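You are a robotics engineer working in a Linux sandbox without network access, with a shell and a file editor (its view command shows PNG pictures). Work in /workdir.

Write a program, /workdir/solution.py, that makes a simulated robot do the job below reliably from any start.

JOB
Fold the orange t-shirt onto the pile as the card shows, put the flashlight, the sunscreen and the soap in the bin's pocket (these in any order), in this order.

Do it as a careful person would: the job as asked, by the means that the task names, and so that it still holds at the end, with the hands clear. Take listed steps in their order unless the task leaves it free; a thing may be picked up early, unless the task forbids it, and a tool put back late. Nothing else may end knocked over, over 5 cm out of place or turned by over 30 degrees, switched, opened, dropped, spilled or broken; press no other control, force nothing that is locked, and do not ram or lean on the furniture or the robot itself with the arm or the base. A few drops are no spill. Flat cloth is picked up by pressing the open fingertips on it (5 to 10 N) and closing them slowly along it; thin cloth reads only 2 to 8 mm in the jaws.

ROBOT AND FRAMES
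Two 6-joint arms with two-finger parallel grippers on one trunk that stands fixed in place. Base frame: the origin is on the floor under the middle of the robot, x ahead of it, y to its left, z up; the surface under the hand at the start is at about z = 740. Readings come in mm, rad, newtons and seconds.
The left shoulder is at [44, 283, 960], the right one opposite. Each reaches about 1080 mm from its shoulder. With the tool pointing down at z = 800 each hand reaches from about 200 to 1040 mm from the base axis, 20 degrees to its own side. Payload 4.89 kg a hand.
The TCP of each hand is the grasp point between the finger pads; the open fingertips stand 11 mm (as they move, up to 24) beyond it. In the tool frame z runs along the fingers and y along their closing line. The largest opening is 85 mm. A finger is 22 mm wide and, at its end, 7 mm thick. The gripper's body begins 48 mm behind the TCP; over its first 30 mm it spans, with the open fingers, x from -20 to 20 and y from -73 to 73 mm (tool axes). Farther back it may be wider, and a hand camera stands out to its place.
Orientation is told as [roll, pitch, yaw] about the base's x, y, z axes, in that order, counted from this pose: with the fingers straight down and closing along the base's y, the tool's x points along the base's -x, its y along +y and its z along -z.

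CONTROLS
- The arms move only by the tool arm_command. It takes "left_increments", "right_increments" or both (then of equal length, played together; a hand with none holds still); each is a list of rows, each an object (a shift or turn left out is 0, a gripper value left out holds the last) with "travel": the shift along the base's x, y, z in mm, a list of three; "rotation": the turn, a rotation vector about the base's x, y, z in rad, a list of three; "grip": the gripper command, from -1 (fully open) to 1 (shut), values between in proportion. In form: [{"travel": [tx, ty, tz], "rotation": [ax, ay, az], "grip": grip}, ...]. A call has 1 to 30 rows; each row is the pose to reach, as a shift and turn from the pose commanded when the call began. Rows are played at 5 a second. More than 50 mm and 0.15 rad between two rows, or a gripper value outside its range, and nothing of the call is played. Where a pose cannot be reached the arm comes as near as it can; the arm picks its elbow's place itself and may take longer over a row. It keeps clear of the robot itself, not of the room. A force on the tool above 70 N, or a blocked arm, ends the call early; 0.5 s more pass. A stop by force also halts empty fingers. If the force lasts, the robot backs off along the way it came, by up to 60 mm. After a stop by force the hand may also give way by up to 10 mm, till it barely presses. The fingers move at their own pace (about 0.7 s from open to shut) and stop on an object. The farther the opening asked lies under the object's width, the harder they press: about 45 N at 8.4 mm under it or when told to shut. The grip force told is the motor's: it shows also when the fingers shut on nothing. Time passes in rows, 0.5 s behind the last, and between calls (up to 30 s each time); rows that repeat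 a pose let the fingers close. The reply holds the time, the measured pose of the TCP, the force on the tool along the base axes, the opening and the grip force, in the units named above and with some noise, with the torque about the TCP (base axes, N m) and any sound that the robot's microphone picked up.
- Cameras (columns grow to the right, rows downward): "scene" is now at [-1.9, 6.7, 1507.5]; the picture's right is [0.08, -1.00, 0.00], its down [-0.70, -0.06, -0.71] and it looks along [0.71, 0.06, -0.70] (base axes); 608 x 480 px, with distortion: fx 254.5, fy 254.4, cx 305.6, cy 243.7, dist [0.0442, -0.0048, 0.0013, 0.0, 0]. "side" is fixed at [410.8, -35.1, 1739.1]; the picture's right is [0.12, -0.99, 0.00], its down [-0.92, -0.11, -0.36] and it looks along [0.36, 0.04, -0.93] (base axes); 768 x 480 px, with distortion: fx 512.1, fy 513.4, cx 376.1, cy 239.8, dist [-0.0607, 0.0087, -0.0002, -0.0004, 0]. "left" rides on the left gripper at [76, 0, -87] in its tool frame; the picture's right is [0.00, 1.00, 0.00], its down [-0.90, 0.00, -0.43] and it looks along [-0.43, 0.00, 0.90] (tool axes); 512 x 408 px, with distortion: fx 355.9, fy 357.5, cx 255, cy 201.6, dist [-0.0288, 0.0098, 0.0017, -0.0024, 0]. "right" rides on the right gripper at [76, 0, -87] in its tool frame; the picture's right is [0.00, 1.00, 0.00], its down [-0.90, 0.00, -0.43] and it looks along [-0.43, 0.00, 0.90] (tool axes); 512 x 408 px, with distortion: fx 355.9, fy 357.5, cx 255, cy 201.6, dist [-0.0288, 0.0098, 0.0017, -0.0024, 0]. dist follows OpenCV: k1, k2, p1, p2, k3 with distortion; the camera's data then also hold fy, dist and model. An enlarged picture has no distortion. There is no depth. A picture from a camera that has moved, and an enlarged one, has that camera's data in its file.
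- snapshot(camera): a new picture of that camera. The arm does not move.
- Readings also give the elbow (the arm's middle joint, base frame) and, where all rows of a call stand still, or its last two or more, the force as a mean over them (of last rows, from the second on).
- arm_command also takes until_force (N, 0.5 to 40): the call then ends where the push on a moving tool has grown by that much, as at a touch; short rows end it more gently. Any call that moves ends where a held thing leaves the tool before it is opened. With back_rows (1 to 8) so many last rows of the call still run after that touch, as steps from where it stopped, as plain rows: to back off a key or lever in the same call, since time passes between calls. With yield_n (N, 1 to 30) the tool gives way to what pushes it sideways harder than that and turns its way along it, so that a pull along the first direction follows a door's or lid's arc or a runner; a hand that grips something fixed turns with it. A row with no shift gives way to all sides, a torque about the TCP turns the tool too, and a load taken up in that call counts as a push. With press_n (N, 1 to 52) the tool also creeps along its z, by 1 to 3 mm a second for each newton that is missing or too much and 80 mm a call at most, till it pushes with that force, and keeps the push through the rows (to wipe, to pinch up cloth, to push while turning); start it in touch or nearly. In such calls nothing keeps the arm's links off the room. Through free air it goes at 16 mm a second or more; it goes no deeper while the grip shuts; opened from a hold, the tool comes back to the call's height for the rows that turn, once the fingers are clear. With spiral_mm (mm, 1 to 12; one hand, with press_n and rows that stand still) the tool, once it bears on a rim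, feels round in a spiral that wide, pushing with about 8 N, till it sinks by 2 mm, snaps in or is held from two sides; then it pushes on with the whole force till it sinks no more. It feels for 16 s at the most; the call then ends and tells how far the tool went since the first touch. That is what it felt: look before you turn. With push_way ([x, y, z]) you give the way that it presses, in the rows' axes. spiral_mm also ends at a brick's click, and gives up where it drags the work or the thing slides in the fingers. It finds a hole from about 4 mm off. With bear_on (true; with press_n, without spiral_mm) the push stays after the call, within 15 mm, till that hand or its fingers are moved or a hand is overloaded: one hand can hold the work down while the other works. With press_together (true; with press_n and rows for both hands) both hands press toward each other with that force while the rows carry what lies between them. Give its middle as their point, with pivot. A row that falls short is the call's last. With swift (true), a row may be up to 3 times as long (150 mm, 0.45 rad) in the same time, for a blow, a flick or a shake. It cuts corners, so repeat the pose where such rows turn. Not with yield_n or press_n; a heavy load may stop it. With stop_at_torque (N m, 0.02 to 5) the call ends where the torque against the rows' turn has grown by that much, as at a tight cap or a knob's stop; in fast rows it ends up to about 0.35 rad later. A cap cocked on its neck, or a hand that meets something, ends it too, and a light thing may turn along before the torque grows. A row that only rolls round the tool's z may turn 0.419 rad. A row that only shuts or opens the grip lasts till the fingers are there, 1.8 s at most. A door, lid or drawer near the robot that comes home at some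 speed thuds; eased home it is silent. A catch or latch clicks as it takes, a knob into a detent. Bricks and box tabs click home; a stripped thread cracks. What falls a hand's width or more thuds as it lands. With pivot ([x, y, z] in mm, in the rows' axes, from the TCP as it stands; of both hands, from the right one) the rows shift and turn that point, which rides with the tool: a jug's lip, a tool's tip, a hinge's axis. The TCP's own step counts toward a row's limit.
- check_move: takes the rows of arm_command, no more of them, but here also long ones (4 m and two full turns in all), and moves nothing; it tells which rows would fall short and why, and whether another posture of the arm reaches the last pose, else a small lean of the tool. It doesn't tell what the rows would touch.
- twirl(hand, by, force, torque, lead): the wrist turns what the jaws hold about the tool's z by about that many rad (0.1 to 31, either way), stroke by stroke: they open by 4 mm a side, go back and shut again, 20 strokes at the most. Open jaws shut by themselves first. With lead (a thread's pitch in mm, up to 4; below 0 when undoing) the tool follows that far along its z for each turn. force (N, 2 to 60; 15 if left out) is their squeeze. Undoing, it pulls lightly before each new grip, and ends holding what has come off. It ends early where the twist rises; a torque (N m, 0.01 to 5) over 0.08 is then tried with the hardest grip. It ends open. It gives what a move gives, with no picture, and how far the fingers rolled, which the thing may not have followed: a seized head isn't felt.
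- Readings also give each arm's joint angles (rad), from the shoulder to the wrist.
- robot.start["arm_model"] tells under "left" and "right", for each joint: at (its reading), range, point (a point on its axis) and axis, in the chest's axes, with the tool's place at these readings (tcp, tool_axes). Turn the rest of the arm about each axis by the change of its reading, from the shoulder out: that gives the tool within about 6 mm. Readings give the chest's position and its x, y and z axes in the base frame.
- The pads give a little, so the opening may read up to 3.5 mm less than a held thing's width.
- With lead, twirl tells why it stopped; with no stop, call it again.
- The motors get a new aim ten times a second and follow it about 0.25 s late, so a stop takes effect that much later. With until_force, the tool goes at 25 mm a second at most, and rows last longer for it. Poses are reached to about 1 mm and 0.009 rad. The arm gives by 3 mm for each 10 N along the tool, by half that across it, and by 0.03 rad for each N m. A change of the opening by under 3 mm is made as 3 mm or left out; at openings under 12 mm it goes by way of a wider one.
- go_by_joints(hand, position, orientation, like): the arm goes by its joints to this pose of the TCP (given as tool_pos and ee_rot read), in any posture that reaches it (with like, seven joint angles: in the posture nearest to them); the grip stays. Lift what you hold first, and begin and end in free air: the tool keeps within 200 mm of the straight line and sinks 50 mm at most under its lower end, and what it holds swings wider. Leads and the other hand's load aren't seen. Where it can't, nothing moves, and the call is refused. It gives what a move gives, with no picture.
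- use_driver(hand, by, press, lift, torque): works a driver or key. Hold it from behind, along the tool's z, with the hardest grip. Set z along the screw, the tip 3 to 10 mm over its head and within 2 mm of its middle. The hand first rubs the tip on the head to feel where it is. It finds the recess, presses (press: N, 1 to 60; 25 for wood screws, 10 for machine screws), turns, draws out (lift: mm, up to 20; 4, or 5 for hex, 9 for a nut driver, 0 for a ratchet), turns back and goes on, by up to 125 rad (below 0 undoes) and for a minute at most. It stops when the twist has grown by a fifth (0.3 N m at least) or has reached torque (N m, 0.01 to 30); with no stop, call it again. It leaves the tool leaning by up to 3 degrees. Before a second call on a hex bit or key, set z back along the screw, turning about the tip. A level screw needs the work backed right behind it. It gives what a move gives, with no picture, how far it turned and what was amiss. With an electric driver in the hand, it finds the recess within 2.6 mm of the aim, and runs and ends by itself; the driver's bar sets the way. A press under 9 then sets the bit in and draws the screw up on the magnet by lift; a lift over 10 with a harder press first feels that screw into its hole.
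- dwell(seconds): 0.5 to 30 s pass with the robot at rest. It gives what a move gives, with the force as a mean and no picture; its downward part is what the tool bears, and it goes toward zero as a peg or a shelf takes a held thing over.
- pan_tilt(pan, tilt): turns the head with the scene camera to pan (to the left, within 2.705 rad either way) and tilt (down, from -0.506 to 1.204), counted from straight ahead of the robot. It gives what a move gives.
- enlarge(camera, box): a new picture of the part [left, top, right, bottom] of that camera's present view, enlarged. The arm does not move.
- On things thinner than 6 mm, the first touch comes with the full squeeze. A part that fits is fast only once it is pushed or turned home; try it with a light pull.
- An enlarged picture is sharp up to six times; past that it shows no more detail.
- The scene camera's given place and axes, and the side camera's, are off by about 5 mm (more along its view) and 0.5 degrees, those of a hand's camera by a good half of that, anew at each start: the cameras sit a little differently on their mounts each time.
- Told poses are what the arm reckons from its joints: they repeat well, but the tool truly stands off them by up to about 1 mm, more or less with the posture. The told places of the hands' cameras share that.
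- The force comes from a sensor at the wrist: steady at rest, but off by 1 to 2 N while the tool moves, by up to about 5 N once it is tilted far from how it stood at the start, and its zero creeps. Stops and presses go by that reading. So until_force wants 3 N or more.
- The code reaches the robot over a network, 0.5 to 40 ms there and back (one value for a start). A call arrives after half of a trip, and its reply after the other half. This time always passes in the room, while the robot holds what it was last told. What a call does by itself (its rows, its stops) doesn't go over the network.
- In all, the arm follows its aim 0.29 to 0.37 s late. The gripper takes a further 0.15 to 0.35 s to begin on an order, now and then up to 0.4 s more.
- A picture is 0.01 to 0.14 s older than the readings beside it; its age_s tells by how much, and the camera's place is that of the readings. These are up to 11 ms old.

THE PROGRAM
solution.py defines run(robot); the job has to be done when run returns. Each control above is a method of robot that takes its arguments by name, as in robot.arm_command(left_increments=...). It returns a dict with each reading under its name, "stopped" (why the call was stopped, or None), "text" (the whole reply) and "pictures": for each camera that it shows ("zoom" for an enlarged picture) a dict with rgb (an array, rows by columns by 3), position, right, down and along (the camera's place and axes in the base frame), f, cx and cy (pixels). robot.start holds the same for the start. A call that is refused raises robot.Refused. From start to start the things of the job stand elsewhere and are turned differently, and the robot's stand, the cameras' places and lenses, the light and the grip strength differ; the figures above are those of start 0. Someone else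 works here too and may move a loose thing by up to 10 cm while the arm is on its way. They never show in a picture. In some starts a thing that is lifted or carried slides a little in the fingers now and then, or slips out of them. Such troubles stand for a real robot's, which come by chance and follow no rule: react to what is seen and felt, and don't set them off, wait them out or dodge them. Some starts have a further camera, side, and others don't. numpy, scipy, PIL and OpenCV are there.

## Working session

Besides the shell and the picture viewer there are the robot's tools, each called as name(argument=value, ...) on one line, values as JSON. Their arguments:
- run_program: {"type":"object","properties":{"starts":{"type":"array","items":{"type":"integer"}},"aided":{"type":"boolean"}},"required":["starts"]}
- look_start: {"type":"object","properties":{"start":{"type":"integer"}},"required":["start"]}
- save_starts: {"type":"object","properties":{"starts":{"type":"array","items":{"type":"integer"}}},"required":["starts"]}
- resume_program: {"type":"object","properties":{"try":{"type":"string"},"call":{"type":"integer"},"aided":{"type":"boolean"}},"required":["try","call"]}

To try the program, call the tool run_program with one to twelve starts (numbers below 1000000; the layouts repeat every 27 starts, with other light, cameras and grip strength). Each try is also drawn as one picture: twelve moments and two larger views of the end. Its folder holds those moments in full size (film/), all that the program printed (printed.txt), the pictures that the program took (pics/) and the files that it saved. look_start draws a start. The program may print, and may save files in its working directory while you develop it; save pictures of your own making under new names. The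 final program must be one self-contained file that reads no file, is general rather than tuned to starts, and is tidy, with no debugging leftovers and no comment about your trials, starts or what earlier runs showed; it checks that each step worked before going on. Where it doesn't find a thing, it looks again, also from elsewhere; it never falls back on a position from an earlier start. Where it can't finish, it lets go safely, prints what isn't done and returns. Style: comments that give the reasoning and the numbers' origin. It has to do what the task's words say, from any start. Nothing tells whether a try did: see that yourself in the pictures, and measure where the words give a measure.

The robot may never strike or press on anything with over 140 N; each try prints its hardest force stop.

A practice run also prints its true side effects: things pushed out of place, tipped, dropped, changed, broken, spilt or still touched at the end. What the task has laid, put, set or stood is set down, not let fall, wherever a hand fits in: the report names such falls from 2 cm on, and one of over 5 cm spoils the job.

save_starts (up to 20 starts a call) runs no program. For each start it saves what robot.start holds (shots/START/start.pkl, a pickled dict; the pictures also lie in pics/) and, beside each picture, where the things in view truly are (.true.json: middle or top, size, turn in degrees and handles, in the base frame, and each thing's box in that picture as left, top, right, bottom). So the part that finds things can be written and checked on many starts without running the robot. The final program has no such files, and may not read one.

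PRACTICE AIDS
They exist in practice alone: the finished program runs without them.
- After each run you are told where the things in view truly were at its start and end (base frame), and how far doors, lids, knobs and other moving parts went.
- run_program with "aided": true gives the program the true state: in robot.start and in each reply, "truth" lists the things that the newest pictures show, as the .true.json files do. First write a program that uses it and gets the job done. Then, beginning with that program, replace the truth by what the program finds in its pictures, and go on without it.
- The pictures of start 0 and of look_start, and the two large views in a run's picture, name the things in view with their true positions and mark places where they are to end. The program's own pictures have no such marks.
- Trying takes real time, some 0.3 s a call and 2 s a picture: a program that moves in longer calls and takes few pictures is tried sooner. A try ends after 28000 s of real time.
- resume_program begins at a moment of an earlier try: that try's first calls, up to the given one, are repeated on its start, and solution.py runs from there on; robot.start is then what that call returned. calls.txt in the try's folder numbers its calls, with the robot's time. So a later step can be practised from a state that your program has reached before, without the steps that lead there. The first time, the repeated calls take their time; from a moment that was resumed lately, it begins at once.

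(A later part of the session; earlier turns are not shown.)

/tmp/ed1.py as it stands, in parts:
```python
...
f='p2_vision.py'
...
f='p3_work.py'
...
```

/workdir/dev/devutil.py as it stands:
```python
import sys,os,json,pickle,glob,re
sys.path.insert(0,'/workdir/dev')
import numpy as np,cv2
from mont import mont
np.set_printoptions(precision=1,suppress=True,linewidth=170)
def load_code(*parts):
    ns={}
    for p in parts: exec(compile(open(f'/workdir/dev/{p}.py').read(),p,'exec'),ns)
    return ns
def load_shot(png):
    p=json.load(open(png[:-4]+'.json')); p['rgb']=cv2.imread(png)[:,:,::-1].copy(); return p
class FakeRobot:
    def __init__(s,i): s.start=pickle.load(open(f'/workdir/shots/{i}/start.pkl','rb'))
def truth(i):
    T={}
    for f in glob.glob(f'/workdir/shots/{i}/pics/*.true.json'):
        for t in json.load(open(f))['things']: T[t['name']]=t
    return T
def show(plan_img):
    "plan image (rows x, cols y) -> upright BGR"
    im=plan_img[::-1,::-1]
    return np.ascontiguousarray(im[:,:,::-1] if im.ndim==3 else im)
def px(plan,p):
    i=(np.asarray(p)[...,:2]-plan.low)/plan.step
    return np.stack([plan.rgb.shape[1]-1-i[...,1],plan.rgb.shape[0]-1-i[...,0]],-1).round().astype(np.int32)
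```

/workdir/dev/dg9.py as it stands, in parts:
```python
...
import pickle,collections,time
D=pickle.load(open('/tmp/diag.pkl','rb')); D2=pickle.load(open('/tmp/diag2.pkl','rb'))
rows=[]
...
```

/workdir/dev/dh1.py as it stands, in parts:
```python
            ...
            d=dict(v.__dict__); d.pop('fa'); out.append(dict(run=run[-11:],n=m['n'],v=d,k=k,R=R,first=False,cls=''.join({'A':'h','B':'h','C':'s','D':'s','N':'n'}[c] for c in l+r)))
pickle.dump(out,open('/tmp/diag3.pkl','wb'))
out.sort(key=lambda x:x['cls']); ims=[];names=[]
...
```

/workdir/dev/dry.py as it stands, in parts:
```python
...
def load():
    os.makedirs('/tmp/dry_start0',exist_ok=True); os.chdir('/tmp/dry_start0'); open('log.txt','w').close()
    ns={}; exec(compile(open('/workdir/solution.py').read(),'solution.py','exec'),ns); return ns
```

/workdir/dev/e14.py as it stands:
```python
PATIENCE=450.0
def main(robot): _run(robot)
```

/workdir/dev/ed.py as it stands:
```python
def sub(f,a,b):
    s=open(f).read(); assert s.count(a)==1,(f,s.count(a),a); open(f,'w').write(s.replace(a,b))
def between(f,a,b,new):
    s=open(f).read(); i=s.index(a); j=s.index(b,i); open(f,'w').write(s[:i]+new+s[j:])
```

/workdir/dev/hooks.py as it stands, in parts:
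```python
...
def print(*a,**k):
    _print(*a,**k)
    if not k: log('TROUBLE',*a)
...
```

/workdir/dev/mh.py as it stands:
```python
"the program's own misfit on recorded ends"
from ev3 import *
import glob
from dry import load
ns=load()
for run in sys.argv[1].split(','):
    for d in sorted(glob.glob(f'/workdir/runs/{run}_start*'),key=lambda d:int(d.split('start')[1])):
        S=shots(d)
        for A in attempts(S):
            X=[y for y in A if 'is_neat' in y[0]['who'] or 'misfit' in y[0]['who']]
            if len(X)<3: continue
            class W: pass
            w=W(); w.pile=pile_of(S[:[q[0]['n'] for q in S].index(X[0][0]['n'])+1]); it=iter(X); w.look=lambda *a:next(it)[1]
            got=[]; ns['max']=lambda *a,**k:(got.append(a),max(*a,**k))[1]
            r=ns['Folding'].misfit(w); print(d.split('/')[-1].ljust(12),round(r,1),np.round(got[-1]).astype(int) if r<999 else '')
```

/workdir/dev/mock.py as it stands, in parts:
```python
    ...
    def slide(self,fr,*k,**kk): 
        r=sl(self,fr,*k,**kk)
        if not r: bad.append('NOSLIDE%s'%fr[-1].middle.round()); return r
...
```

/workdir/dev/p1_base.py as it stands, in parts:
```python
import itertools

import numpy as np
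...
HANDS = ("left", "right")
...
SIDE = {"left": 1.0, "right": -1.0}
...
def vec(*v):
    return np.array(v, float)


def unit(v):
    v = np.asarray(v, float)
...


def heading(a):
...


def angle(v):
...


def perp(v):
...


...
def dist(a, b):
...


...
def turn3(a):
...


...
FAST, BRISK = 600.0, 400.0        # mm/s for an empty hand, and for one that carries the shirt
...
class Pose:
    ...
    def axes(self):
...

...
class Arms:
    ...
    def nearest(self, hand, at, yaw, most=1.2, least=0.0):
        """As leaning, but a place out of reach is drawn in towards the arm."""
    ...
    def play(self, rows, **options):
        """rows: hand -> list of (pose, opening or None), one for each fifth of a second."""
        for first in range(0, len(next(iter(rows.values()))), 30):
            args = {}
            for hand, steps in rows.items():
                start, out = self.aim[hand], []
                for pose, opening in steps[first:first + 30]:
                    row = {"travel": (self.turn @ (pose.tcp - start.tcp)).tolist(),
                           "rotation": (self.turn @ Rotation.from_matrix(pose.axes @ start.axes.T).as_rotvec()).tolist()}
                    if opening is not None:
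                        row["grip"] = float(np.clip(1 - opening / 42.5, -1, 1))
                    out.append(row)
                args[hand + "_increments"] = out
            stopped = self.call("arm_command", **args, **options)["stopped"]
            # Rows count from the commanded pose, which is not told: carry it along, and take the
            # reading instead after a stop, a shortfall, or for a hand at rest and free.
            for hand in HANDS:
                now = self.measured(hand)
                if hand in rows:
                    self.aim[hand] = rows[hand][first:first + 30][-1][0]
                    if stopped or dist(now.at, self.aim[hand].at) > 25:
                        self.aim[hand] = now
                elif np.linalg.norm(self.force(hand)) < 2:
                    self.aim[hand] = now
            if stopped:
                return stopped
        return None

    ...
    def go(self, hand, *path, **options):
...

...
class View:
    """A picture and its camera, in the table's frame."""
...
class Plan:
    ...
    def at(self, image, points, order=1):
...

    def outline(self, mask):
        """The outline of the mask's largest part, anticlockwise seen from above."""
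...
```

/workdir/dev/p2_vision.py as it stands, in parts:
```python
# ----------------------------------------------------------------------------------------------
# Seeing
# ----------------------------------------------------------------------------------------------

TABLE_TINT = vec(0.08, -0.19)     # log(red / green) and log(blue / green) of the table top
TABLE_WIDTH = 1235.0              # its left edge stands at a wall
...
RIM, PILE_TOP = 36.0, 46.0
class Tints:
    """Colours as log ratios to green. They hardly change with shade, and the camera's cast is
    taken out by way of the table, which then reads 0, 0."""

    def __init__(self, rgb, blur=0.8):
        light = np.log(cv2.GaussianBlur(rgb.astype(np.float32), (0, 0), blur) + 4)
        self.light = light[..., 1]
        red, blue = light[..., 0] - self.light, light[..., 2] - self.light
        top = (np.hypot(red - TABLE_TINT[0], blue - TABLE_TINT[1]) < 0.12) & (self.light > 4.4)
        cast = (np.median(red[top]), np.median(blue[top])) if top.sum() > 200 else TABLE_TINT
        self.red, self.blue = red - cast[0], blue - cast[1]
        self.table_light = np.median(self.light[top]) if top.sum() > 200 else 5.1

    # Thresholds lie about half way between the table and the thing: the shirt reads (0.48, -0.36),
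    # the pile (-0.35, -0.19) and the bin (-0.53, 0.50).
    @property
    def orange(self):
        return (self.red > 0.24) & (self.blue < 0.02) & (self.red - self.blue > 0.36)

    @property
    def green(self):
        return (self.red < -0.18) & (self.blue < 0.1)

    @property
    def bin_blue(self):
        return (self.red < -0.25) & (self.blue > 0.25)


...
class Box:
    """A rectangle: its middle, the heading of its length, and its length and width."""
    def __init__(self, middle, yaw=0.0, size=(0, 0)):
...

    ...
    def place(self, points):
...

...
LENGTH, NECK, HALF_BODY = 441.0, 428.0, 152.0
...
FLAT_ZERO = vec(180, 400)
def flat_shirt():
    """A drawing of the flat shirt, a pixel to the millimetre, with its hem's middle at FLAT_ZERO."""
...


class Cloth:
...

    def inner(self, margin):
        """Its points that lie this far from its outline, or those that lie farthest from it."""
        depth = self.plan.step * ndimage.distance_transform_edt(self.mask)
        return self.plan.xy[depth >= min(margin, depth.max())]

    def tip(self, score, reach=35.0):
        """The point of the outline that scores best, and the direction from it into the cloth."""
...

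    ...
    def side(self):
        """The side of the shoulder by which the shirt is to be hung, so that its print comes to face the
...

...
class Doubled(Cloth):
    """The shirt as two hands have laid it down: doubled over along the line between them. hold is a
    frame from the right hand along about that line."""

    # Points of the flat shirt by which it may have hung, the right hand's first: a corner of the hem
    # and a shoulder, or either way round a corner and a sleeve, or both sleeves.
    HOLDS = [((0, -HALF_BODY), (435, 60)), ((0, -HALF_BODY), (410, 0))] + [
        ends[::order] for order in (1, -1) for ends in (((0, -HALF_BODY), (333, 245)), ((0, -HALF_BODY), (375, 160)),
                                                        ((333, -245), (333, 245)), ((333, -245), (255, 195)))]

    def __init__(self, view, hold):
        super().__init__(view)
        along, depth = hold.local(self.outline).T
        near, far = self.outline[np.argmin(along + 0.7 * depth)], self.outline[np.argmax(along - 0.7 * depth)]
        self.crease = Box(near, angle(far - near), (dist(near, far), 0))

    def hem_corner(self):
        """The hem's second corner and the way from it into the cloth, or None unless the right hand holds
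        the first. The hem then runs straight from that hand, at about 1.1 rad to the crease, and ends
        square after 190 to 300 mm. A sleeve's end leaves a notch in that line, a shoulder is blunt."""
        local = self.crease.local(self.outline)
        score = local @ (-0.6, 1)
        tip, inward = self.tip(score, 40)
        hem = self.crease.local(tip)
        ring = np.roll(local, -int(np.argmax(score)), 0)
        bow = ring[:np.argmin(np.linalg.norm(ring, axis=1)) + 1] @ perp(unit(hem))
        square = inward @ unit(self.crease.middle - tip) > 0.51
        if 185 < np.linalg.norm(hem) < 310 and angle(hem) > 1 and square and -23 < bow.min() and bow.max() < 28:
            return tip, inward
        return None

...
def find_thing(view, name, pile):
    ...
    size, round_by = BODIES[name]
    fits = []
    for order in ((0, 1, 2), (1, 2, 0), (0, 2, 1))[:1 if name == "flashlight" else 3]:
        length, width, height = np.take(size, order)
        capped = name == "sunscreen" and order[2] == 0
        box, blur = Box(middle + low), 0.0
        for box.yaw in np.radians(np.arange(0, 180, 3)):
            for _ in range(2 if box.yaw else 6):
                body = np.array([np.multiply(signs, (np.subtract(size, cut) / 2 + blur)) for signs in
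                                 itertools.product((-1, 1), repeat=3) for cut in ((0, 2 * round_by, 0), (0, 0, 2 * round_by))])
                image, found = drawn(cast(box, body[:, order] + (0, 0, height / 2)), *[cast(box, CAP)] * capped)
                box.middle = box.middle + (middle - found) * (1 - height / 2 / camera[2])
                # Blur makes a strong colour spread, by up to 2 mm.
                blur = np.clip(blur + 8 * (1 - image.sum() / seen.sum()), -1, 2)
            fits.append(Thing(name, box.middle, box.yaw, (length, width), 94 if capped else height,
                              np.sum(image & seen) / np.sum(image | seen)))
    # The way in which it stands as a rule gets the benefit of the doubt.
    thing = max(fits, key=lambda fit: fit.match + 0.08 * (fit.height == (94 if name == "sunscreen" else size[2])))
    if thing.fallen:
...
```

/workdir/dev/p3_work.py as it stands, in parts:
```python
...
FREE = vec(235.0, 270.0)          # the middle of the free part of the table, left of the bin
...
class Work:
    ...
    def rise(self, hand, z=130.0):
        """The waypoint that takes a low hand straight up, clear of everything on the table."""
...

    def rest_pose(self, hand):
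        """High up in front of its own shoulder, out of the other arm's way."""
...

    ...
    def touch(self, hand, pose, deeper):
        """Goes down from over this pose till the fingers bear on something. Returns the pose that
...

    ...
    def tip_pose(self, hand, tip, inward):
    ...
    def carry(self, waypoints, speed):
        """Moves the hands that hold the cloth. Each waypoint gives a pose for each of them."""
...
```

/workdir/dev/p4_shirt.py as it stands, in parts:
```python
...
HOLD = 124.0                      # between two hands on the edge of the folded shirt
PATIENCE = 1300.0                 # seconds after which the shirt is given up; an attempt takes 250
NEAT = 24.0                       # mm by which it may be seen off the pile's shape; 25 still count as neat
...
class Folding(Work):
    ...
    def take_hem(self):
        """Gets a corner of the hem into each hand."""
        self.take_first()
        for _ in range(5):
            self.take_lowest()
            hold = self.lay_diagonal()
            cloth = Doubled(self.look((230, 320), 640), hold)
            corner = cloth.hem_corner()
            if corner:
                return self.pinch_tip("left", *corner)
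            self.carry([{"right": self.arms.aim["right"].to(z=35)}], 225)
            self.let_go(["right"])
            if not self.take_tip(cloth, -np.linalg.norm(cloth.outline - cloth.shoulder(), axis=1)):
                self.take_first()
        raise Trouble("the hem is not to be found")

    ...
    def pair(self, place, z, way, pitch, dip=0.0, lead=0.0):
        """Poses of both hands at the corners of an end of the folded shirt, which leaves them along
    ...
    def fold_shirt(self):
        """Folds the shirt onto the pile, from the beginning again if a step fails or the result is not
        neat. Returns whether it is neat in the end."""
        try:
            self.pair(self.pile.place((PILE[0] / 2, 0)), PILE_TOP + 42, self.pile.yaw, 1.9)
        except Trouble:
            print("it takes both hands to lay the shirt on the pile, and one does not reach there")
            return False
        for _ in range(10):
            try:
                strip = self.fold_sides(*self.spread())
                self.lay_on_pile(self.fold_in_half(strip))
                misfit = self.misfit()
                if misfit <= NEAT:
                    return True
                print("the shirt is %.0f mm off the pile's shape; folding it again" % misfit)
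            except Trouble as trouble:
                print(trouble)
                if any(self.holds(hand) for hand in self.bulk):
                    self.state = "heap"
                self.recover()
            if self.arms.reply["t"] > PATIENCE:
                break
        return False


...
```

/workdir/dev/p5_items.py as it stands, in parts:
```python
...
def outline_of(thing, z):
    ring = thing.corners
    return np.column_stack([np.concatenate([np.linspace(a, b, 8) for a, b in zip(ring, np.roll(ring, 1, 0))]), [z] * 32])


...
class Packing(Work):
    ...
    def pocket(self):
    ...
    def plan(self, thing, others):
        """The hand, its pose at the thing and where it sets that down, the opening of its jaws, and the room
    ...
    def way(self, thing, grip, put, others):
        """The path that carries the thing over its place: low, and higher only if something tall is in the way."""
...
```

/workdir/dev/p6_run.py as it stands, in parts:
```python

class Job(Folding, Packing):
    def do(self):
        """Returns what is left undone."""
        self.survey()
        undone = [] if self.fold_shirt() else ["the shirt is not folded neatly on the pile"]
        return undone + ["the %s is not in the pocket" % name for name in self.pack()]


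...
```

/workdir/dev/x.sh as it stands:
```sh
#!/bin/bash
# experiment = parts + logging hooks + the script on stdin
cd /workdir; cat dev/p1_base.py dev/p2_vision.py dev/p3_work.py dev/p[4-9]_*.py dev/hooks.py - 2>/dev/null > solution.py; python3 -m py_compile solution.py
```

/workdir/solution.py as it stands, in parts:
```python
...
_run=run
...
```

View /workdir/view/a.png

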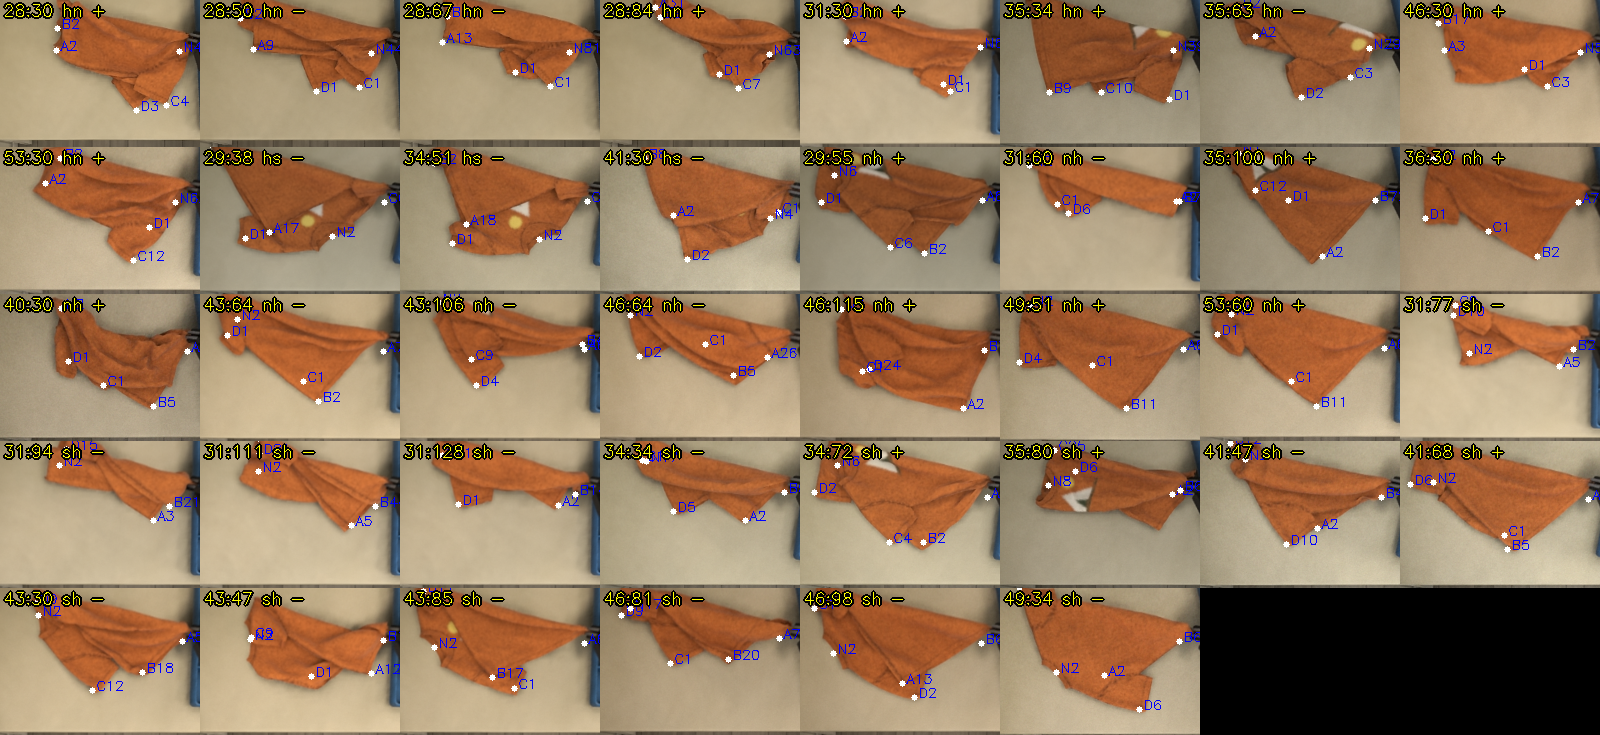

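```bash
cd /workdir/dev; cat > dh2.py <<'E'
from runs import *
import pickle,collections
D=pickle.load(open('/tmp/diag.pkl','rb')); D2=pickle.load(open('/tmp/diag2.pkl','rb'))
for x,y in zip(D,D2): x['cls']=y['cls']
D+=pickle.load(open('/tmp/diag3.pkl','rb'))
H={'nh':[((0,-152),(435,60)),((0,-152),(410,0))],'sh':[((0,-152),(333,245)),((0,-152),(375,160))],'ss':[((333,-245),(333,245)),((333,-245),(255,195)),((255,195),(333,-245))],
 'nh2':[((0,-152),(435,-60)),((0,-152),(400,110)),((0,-100),(435,-30))]}
H['hs']=[e[::-1] for e in H['sh']]; H['hn']=[e[::-1] for e in H['nh']]; H['hn2']=[e[::-1] for e in H['nh2']]
flat=np.argwhere(flat_shirt()[::5,::5])*5-FLAT_ZERO
def grid(p):
    g=np.zeros((70,50),bool); i=((p+(50,100))//10).astype(int).clip(0,(69,49)); g[i[:,0],i[:,1]]=1; return g
rows=[]
for x in D:
    v=View.__new__(View); v.__dict__.update(x['v']); c=Doubled(v,Box(x['R'][:2],1.35)); k=x['k'][:,:2]
    local=c.crease.local(c.outline); score=local@(-0.6,1); tip,inward=c.tip(score,40); hem=c.crease.local(tip)
    ring=np.roll(local,-int(np.argmax(score)),0); bow=ring[:np.argmin(np.linalg.norm(ring,axis=1))+1]@perp(unit(hem))
    ok=x['cls'][1]=='h' and np.linalg.norm(k[:2]-tip,axis=1).min()<35 and dist(*k[:2])>100
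    seen=grid(c.crease.local(c.points)); fits={}
    for cl,HH in H.items():
        for (near,far),shrink,skew in itertools.product(HH,(0.55,0.7,0.85,1.0),(-0.1,0,0.1)):
            line=Box(near,angle(np.subtract(far,near))); p=line.local(np.vstack([flat,(NECK,72*c.side*np.sign(line.local((NECK,0))[1]))])); p[:,1]=abs(p[:,1])
            p=p@[[c.crease.size[0]/dist(near,far),0],[skew,shrink]]; g=grid(p); s=c.crease.place(p[-1]); s=c.outline[np.argmin(np.linalg.norm(c.outline-s,axis=1))]
            fits.setdefault(cl,[]).append(((g&seen).sum()/(g|seen).sum(),dist(s,k[4]),shrink))
    # the edge beyond the tip: how far it bows inward on the next 160 mm
    back=ring[::-1]; j=np.argmax(np.linalg.norm(back-hem,axis=1)>150); side=(back[:j]-hem)@perp(unit(back[j]-hem))
    rows.append(dict(c=x['cls']+('1' if x['first'] else ''),ok=bool(ok),d=np.hypot(*hem),b=angle(hem),sq=inward@unit(c.crease.middle-tip),lo=bow.min(),hi=bow.max(),fits=fits,area=c.area,n=c.crease.size[0],slo=side.min(),shi=side.max()))
pickle.dump(rows,open('/tmp/dh2.pkl','wb'))
E
python3 dh2.py; cat > dh3.py <<'E'
import pickle,numpy as np,collections
R=pickle.load(open('/tmp/dh2.pkl','rb'))
acc=lambda r,b=0.9:185<r['d']<310 and r['b']>b and r['sq']>0.51 and r['lo']>-23 and r['hi']<28
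print('true',{k:np.percentile([r[k] for r in R if r['ok']],(0,2,5,50,95,98,100)).round(2).tolist() for k in('d','b','area','slo','shi')})
for r in R:
    if acc(r) and not r['ok']: print(r['c'],*[round(float(r[k]),2) for k in('d','b','sq','area','slo','shi')],{k:round(float(max(v)[0]),2) for k,v in r['fits'].items() if k in('nh','hn')})
print('true rejected',[(r['c'],round(r['d']),round(r['b'],2),round(float(r['sq']),2),round(r['lo']),round(r['hi'])) for r in R if r['ok'] and not acc(r)])
for use in (('nh','sh','hs','ss'),('nh','sh','hs','ss','hn'),('nh','sh','hs','ss','hn','hn2'),('nh','nh2','sh','hs','ss','hn','hn2')):
  for lo in (0.5,0.6):
    C=collections.Counter();N=collections.Counter()
    for r in R:
        if not acc(r): N[r['c']]+=1; C[r['c']]+=max(f for u in use for f in r['fits'][u] if f[2]>lo)[1]<110
    print(use,lo,sum(C.values()),sum(N.values()),{k:f'{C[k]}/{N[k]}' for k in N})
E
python3 dh3.py
```

```text
true {'d': [172.63, 206.16, 227.34, 273.18, 285.83, 293.14, 308.4], 'b': [0.79, 0.95, 1.0, 1.18, 1.28, 1.3, 1.49], 'area': [52844.0, 61366.32, 63911.4, 76748.0, 90465.6, 92407.92, 96192.0], 'slo': [-58.0, -43.51, -33.46, -0.64, 0.73, 0.77, 1.09], 'shi': [0.05, 2.08, 2.66, 6.76, 12.53, 20.65, 24.67]}
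nh 262.27 1.13 0.61 85648.0 -16.88 14.79 {'nh': 0.85, 'hn': 0.74}
hn 254.06 1.22 0.78 80564.0 -13.94 7.9 {'nh': 0.85, 'hn': 0.78}
ss 272.42 1.16 0.55 79456.0 -0.45 5.32 {'nh': 0.81, 'hn': 0.73}
hn 193.21 1.15 0.87 62260.0 -26.51 1.86 {'nh': 0.77, 'hn': 0.82}
nh 285.69 1.02 0.73 79116.0 0.11 5.44 {'nh': 0.78, 'hn': 0.75}
hn 196.47 1.02 0.52 49736.0 -49.57 2.69 {'nh': 0.67, 'hn': 0.62}
nh 250.32 0.95 0.65 74676.0 -3.22 3.3 {'nh': 0.74, 'hn': 0.74}
hn 202.04 1.47 0.76 68120.0 -0.74 42.5 {'nh': 0.81, 'hn': 0.8}
hn 199.53 1.02 0.61 48228.0 -1.56 41.76 {'nh': 0.7, 'hn': 0.62}
hn 210.24 1.19 0.68 56004.0 -11.65 10.54 {'nh': 0.82, 'hn': 0.72}
hn 194.83 1.54 0.77 83316.0 -32.99 1.17 {'nh': 0.72, 'hn': 0.88}
sh 191.44 1.18 0.68 56832.0 -11.65 2.16 {'nh': 0.81, 'hn': 0.7}
hn 190.92 1.01 0.56 66288.0 -31.63 0.85 {'nh': 0.73, 'hn': 0.77}
hn 274.87 1.14 0.69 73884.0 -17.29 15.96 {'nh': 0.82, 'hn': 0.71}
true rejected [('nh', 190, 1.17, 0.45, -13, 7), ('sh', 308, 0.9, 0.66, -3, 14), ('sh', 263, 1.0, 0.5, 0, 20), ('nh', 253, 1.22, 0.74, -2, 30), ('sh', 173, 1.05, 0.58, -2, 37), ('nh', 269, 1.0, 0.51, -19, 3), ('sh', 206, 0.79, 0.51, -11, 22)]
('nh', 'sh', 'hs', 'ss') 0.5 62 116 {'hn': '1/10', 'sh': '18/27', 'nh': '6/16', 'hs': '24/31', 'ss': '13/30', 'hh': '0/1', 'sn': '0/1'}
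('nh', 'sh', 'hs', 'ss') 0.6 64 116 {'hn': '1/10', 'sh': '18/27', 'nh': '8/16', 'hs': '24/31', 'ss': '13/30', 'hh': '0/1', 'sn': '0/1'}
('nh', 'sh', 'hs', 'ss', 'hn') 0.5 63 116 {'hn': '4/10', 'sh': '17/27', 'nh': '5/16', 'hs': '24/31', 'ss': '13/30', 'hh': '0/1', 'sn': '0/1'}
('nh', 'sh', 'hs', 'ss', 'hn') 0.6 64 116 {'hn': '4/10', 'sh': '17/27', 'nh': '6/16', 'hs': '24/31', 'ss': '13/30', 'hh': '0/1', 'sn': '0/1'}
('nh', 'sh', 'hs', 'ss', 'hn', 'hn2') 0.5 60 116 {'hn': '5/10', 'sh': '14/27', 'nh': '4/16', 'hs': '24/31', 'ss': '12/30', 'hh': '0/1', 'sn': '1/1'}
('nh', 'sh', 'hs', 'ss', 'hn', 'hn2') 0.6 62 116 {'hn': '6/10', 'sh': '14/27', 'nh': '5/16', 'hs': '24/31', 'ss': '12/30', 'hh': '0/1', 'sn': '1/1'}
('nh', 'nh2', 'sh', 'hs', 'ss', 'hn', 'hn2') 0.5 62 116 {'hn': '3/10', 'sh': '16/27', 'nh': '7/16', 'hs': '24/31', 'ss': '12/30', 'hh': '0/1', 'sn': '0/1'}
('nh', 'nh2', 'sh', 'hs', 'ss', 'hn', 'hn2') 0.6 64 116 {'hn': '4/10', 'sh': '16/27', 'nh': '7/16', 'hs': '24/31', 'ss': '12/30', 'hh': '0/1', 'sn': '1/1'}
```

```bash
cd /workdir/dev; python3 - <<'E'
from ed import *
between('p2_vision.py','''    # Points of the flat shirt by which''','''    def __init__(self, view, hold)''','''    # Pairs of points of the flat shirt by which it may have hung, either way round: a corner of the
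    # hem and a shoulder, such a corner and a sleeve, or both sleeves.
    HOLDS = [ends[::order] for order in (1, -1) for ends in (
        *[((0, -HALF_BODY), other) for other in ((435, 60), (410, 0), (333, 245), (375, 160))],
        *[((333, -245), other) for other in ((333, 245), (255, 195))])]

''')
sub('p2_vision.py','''        square after 190 to 300 mm. A sleeve's end leaves a notch in that line, a shoulder is blunt."""''','''        square after some 270 mm. A sleeve makes that line shorter or notched, a shoulder ends it bluntly."""''')
sub('p2_vision.py','''        if 185 < np.linalg.norm(hem) < 310 and angle(hem) > 1 and square and -23 < bow.min() and bow.max() < 28:
''','''        straight = -23 < bow.min() and bow.max() < 28
        if 215 < np.linalg.norm(hem) < 310 and angle(hem) > 0.92 and square and straight:
''')
sub('p4_shirt.py','''            if corner:
''','''            if corner and self.tip_pose("left", *corner):
''')
E
cat p[1-6]_*.py | awk 'length>120{print FILENAME": "NR": "length": "$0}' | cut -c1-200
```

```text
-: 208: 130:         elbow = foot + part * unit(end - foot) + np.sqrt(max(self.UPPER ** 2 - part ** 2, 0)) * np.cross(unit(end - foot), across)
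-: 275: 121:                            "rotation": (self.turn @ Rotation.from_matrix(pose.axes @ start.axes.T).as_rotvec()).tolist()}
-: 665: 121:         depth = self.plan.step * (ndimage.distance_transform_edt(self.mask) - ndimage.distance_transform_edt(~self.mask))
-: 797: 127:                                  itertools.product((-1, 1), repeat=3) for cut in ((0, 2 * round_by, 0), (0, 0, 2 * round_by))])
-: 912: 122:             if hand not in paths and hand not in self.bulk and dist(self.arms.aim[hand].at, self.rest_pose(hand).at) > 20:
-: 1023: 123:         at = np.concatenate([np.broadcast_to(places, lean.shape), np.broadcast_to(z[:, None, None], (*yaws.shape, 1))], -1)
-: 1099: 122:             path = [self.rise(hand, 300), *[arms.nearest(hand, (x, FREE[1], z), yaw) for x, z in ((200, 480), (330, 50))]]
-: 1278: 134:                 places = {h: vec(*(poses[h].at[:2] + s * (end - start)), z) for (h, (start, end)), (s, z) in zip(moves.items(), step)}
-: 1378: 124:             if not any(all(self.slide(leg, [spot], height=height) for leg in legs) for legs in ([way], [way[:2], way[1:]])):
-: 1402: 127:             poses = self.arms.poses({h: vec(place[0] - back, place[1], z) + SIDE[h] * (HOLD * left + lead) / 2 for h in HANDS},
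-: 1444: 121:         path = [self.pair(place + ahead * heading(way), z + dz, way, 1.8) for ahead, dz in ((sweep, 6), (sweep + 6, 50))]
-: 1466: 122:         self.carry([self.pair(hem - 10 * ahead, 35, way, 0.8), self.pair(start + 15 * ahead, 50, way, 1.1), *rising], 200)
-: 1520: 127:             return self.pair(place, PILE_TOP + z, pile.yaw, 1.5 + 0.4 * along, lead=lead * unit((*(along * ahead), 1 - along)))
-: 1621: 121:     return np.column_stack([np.concatenate([np.linspace(a, b, 8) for a, b in zip(ring, np.roll(ring, 1, 0))]), [z] * 32])
-: 1701: 126:         return ([(0.05 * abs(turn), vec(*spot, thing.size[0] / 2), turn3(turn) @ upright) for turn in np.arange(-3, 3.1, 0.5)]
-: 1792: 123:             carried = [outline_of(Box(pose.at[:2], thing.yaw + pose.yaw - grip.yaw, thing.size), height) for pose in steps]
```

```bash
cd /workdir/dev; python3 - <<'E'
from ed import *
sub('p1_base.py','import itertools\n','''"""Folds the orange t-shirt onto the pile in the bin, then puts the flashlight, the sunscreen and the
soap in the bin's pocket.

The shirt is folded as the card shows: spread face down, sides and sleeves in, hem up to the
shoulders, and turned over onto the pile with its collar on top. Places come from the cameras and
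from touch. Each step is checked in a new picture or by the opening of the jaws, and is done again
if it has failed. Lengths are in mm and angles in rad.
"""
import itertools
''')
sub('p1_base.py','''        elbow = foot + part * unit(end - foot) + np.sqrt(max(self.UPPER ** 2 - part ** 2, 0)) * np.cross(unit(end - foot), across)
''','''        out = unit(end - foot)
        elbow = foot + part * out + np.sqrt(max(self.UPPER ** 2 - part ** 2, 0)) * np.cross(out, across)
''')
sub('p1_base.py','''                    row = {"travel": (self.turn @ (pose.tcp - start.tcp)).tolist(),
                           "rotation": (self.turn @ Rotation.from_matrix(pose.axes @ start.axes.T).as_rotvec()).tolist()}
''','''                    rotation = Rotation.from_matrix(pose.axes @ start.axes.T).as_rotvec()
                    row = {"travel": (self.turn @ (pose.tcp - start.tcp)).tolist(),
                           "rotation": (self.turn @ rotation).tolist()}
''')
sub('p2_vision.py','''        depth = self.plan.step * (ndimage.distance_transform_edt(self.mask) - ndimage.distance_transform_edt(~self.mask))
''','''        depth = self.depth - self.plan.step * ndimage.distance_transform_edt(~self.mask)
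''')
sub('p2_vision.py','''    def inner(self, margin):
        """Its points that lie this far from its outline, or those that lie farthest from it."""
        depth = self.plan.step * ndimage.distance_transform_edt(self.mask)
''','''    @property
    def depth(self):
        """How far each place of the plan lies inside the outline."""
        return self.plan.step * ndimage.distance_transform_edt(self.mask)

    def inner(self, margin):
        """Its points that lie this far from its outline, or those that lie farthest from it."""
        depth = self.depth
''')
sub('p2_vision.py','''                body = np.array([np.multiply(signs, (np.subtract(size, cut) / 2 + blur)) for signs in
                                 itertools.product((-1, 1), repeat=3) for cut in ((0, 2 * round_by, 0), (0, 0, 2 * round_by))])
''','''                body = np.array([np.multiply(signs, np.subtract(size, cut) / 2 + blur)
                                 for signs in itertools.product((-1, 1), repeat=3)
                                 for cut in ((0, 2 * round_by, 0), (0, 0, 2 * round_by))])
''')
sub('p3_work.py','''            if hand not in paths and hand not in self.bulk and dist(self.arms.aim[hand].at, self.rest_pose(hand).at) > 20:
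''','''            idle = hand not in paths and hand not in self.bulk
            if idle and dist(self.arms.aim[hand].at, self.rest_pose(hand).at) > 20:
''')
sub('p3_work.py','''        at = np.concatenate([np.broadcast_to(places, lean.shape), np.broadcast_to(z[:, None, None], (*yaws.shape, 1))], -1)
''','''        at = np.dstack([np.broadcast_to(places, lean.shape), np.broadcast_to(z[:, None], yaws.shape)])
''')
sub('p3_work.py','''            path = [self.rise(hand, 300), *[arms.nearest(hand, (x, FREE[1], z), yaw) for x, z in ((200, 480), (330, 50))]]
            arms.go(hand, *path, speed=BRISK)
''','''            path = [arms.nearest(hand, (x, FREE[1], z), yaw) for x, z in ((200, 480), (330, 50))]
            arms.go(hand, self.rise(hand, 300), *path, speed=BRISK)
''')
sub('p4_shirt.py','''                places = {h: vec(*(poses[h].at[:2] + s * (end - start)), z) for (h, (start, end)), (s, z) in zip(moves.items(), step)}
''','''                places = {h: vec(*(poses[h].at[:2] + s * (end - start)), z)
                          for (h, (start, end)), (s, z) in zip(moves.items(), step)}
''')
sub('p4_shirt.py','''            if not any(all(self.slide(leg, [spot], height=height) for leg in legs) for legs in ([way], [way[:2], way[1:]])):
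''','''            routes = ([way], [way[:2], way[1:]])
            if not any(all(self.slide(leg, [spot], height=height) for leg in route) for route in routes):
''')
sub('p4_shirt.py','''            poses = self.arms.poses({h: vec(place[0] - back, place[1], z) + SIDE[h] * (HOLD * left + lead) / 2 for h in HANDS},
                                    {h: ideal[h].yaw for h in HANDS}, {h: ideal[h].lean for h in HANDS})
''','''            places = {h: vec(place[0] - back, place[1], z) + SIDE[h] * (HOLD * left + lead) / 2 for h in HANDS}
            poses = self.arms.poses(places, {h: ideal[h].yaw for h in HANDS}, {h: ideal[h].lean for h in HANDS})
''')
sub('p4_shirt.py','''        path = [self.pair(place + ahead * heading(way), z + dz, way, 1.8) for ahead, dz in ((sweep, 6), (sweep + 6, 50))]
''','''        path = [self.pair(place + (sweep + more) * heading(way), z + dz, way, 1.8) for more, dz in ((0, 6), (6, 50))]
''')
sub('p4_shirt.py','''        self.carry([self.pair(hem - 10 * ahead, 35, way, 0.8), self.pair(start + 15 * ahead, 50, way, 1.1), *rising], 200)
''','''        drawing = [self.pair(hem - 10 * ahead, 35, way, 0.8), self.pair(start + 15 * ahead, 50, way, 1.1)]
        self.carry(drawing + rising, 200)
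''')
sub('p4_shirt.py','''            return self.pair(place, PILE_TOP + z, pile.yaw, 1.5 + 0.4 * along, lead=lead * unit((*(along * ahead), 1 - along)))
''','''            pull = unit((*(along * ahead), 1 - along))
            return self.pair(place, PILE_TOP + z, pile.yaw, 1.5 + 0.4 * along, lead=lead * pull)
''')
sub('p5_items.py','''    ring = thing.corners
    return np.column_stack([np.concatenate([np.linspace(a, b, 8) for a, b in zip(ring, np.roll(ring, 1, 0))]), [z] * 32])
''','''    sides = [np.linspace(a, b, 8) for a, b in zip(thing.corners, np.roll(thing.corners, 1, 0))]
    return np.column_stack([np.concatenate(sides), [z] * 32])
''')
sub('p5_items.py','''        return ([(0.05 * abs(turn), vec(*spot, thing.size[0] / 2), turn3(turn) @ upright) for turn in np.arange(-3, 3.1, 0.5)]
                + [(1.7 + abs(turn), vec(*spot, thing.height / 2), turn3(homeward + turn)) for turn in (0, 0.3, -0.3)])
''','''        standing, lying = vec(*spot, thing.size[0] / 2), vec(*spot, thing.height / 2)
        return ([(0.05 * abs(turn), standing, turn3(turn) @ upright) for turn in np.arange(-3, 3.1, 0.5)]
                + [(1.7 + abs(turn), lying, turn3(homeward + turn)) for turn in (0, 0.3, -0.3)])
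''')
sub('p5_items.py','''            carried = [outline_of(Box(pose.at[:2], thing.yaw + pose.yaw - grip.yaw, thing.size), height) for pose in steps]
''','''            carried = [outline_of(Box(pose.at[:2], thing.yaw + pose.yaw - grip.yaw, thing.size), height)
                       for pose in steps]
''')
sub('p4_shirt.py','PATIENCE = 1300.0                 # seconds after which the shirt is given up; an attempt takes 250','PATIENCE = 1200.0                 # seconds after which the shirt is given up; an attempt takes 250')
sub('p4_shirt.py','''        for _ in range(10):
            try:
                strip''','''        for _ in range(15):
            try:
                strip''')
sub('p6_run.py','''class Job(Folding, Packing):''','''# ----------------------------------------------------------------------------------------------
# The job
# ----------------------------------------------------------------------------------------------

class Job(Folding, Packing):''')
E
cat > final.sh <<'E'
#!/bin/bash
cd /workdir; python3 - <<'P'
import glob
parts=[open(f).read().strip('\n') for f in sorted(glob.glob('dev/p[1-6]_*.py'))]
open('solution.py','w').write('\n\n\n'.join(parts)+'\n')
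P
python3 -m py_compile solution.py; wc solution.py
E
chmod +x final.sh; ./x.sh < e14.py; python3 mock.py 0,13,23 | cut -c1-200; ./final.sh; awk 'length>120' ../solution.py; python3 -m pyflakes ../solution.py 2>&1 | head; ls *.py | tr '\n' ' ' | cut -c1-900
```

```text
0 True t=155 cpu 2.4 turns 2 touch 5 lay_on_pile/bite:l
13 True t=160 cpu 2.2 turns 3 touch 5 fold_in_half/bite:l fold_in_half:l lay_on_pile/bite:l
23 True t=152 cpu 2.1 turns 2 touch 5 
  1875  13328 103483 solution.py
python3.13: No module named pyflakes
cal.py devutil.py dg.py dg2.py dg3.py dg4.py dg5.py dg6.py dg7.py dg8.py dg9.py dh1.py dh2.py dh3.py dry.py e1.py e10.py e11.py e12.py e13.py e14.py e15.py e16.py e17.py e18.py e2.py e3.py e4.py e5.py e6.py e7.py e8.py e9.py ed.py eg.py ev.py ev2.py ev3.py fe.py feas.py fin.py fin2.py fin3.py flat.py geo.py hd.py hooks.py hp.py it0.py it1.py it2.py it3.py it4.py it5.py it6.py it7.py l10.py layouts.py lib7.py mf.py mg.py mh.py mock.py mock2.py mont.py p1_base.py p2_vision.py p3_work.py p4_shirt.py p5_items.py p6_run.py pl.py pl2.py runs.py seq.py sh.py sh2.py sheet.py sk.py sl.py st.py sw.py t1.py t2.py t3.py t_fit.py tm.py tw.py wd.py xlib.py zooms.py 
```

```bash
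cd /workdir/dev; python3 - <<'E'
import ast,re
s=open('/workdir/solution.py').read(); t=ast.parse(s)
names=[n.name for n in ast.walk(t) if isinstance(n,(ast.FunctionDef,ast.ClassDef))]+[x.id for n in t.body if isinstance(n,ast.Assign) for y in n.targets for x in ast.walk(y) if isinstance(x,ast.Name)]
print('unused',[n for n in names if len(re.findall(r'\b'+n+r'\b',s))<2])
E
./x.sh < e14.py; head -c 600 mock2.py; echo; timeout 100 python3 mock2.py 0,5 2>&1 | cut -c1-200 | tail -4; timeout 200 python3 mh.py 025 2>&1 | cut -c1-200 | tail -5
cat > e19.py <<'E'
PATIENCE=750.0
def main(robot): _run(robot)
E
./x.sh < e19.py; mkdir -p old/v27; cp p[1-6]_*.py old/v27/
```

```text
unused []
"items stage on a kinematic robot with true places"
import sys,traceback,time
from dry import *
import layouts
def mock(s,seed=None):
    ns=load(); Box=ns['Box']; Thing=ns['Thing']
    A0,b,T=layouts.arms_for(s)
    r=Robot(s,None); w=ns['Packing'](r); A=w.arms
    A.set_frame(A0.origin,A0.yaw); A.wall=A0.wall; w.bin=Box(b.middle,b.yaw,ns['BIN']); w.pile=Box(w.bin.place((53,0)),b.yaw,ns['PILE'])
    S={}
    for n,size,h,dy in (('sunscreen',(44,26),94,0),('soap',(84,52),28,np.pi/2),('flashlight',(90,30),30,np.pi/2)):
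        S[n]=Thing(n,A.from_base(T[n]['centre'])[:2],np.radians(T[n]['yaw'])
0 [] t=45 cpu 0.8 sun h60 | fla h60 | soa h60 
5 [] t=42 cpu 0.8 sun h60 | fla h60 | soa h60 
025_start20  9.1 [ 2  6  9  2  7  4  9  4 -1  8 -1 -1  6  8  8  6  6]
025_start21  16.0 [10  3  6  1 16  4 13 11 13  3  1  0 -1 -3 -1  8  0]
025_start22  11.3 [ 4  3  0  3  4  1  8  6  5 11  6  4 -2  0  3  4  0]
025_start23  18.8 [  1   7   3  13   2   6  15   8   1  13  -1 -12   9  13  19  15   3]
025_start25  9.3 [4 4 5 1 9 6 6 4 7 4 2 3 9 5 5 6 2]
```

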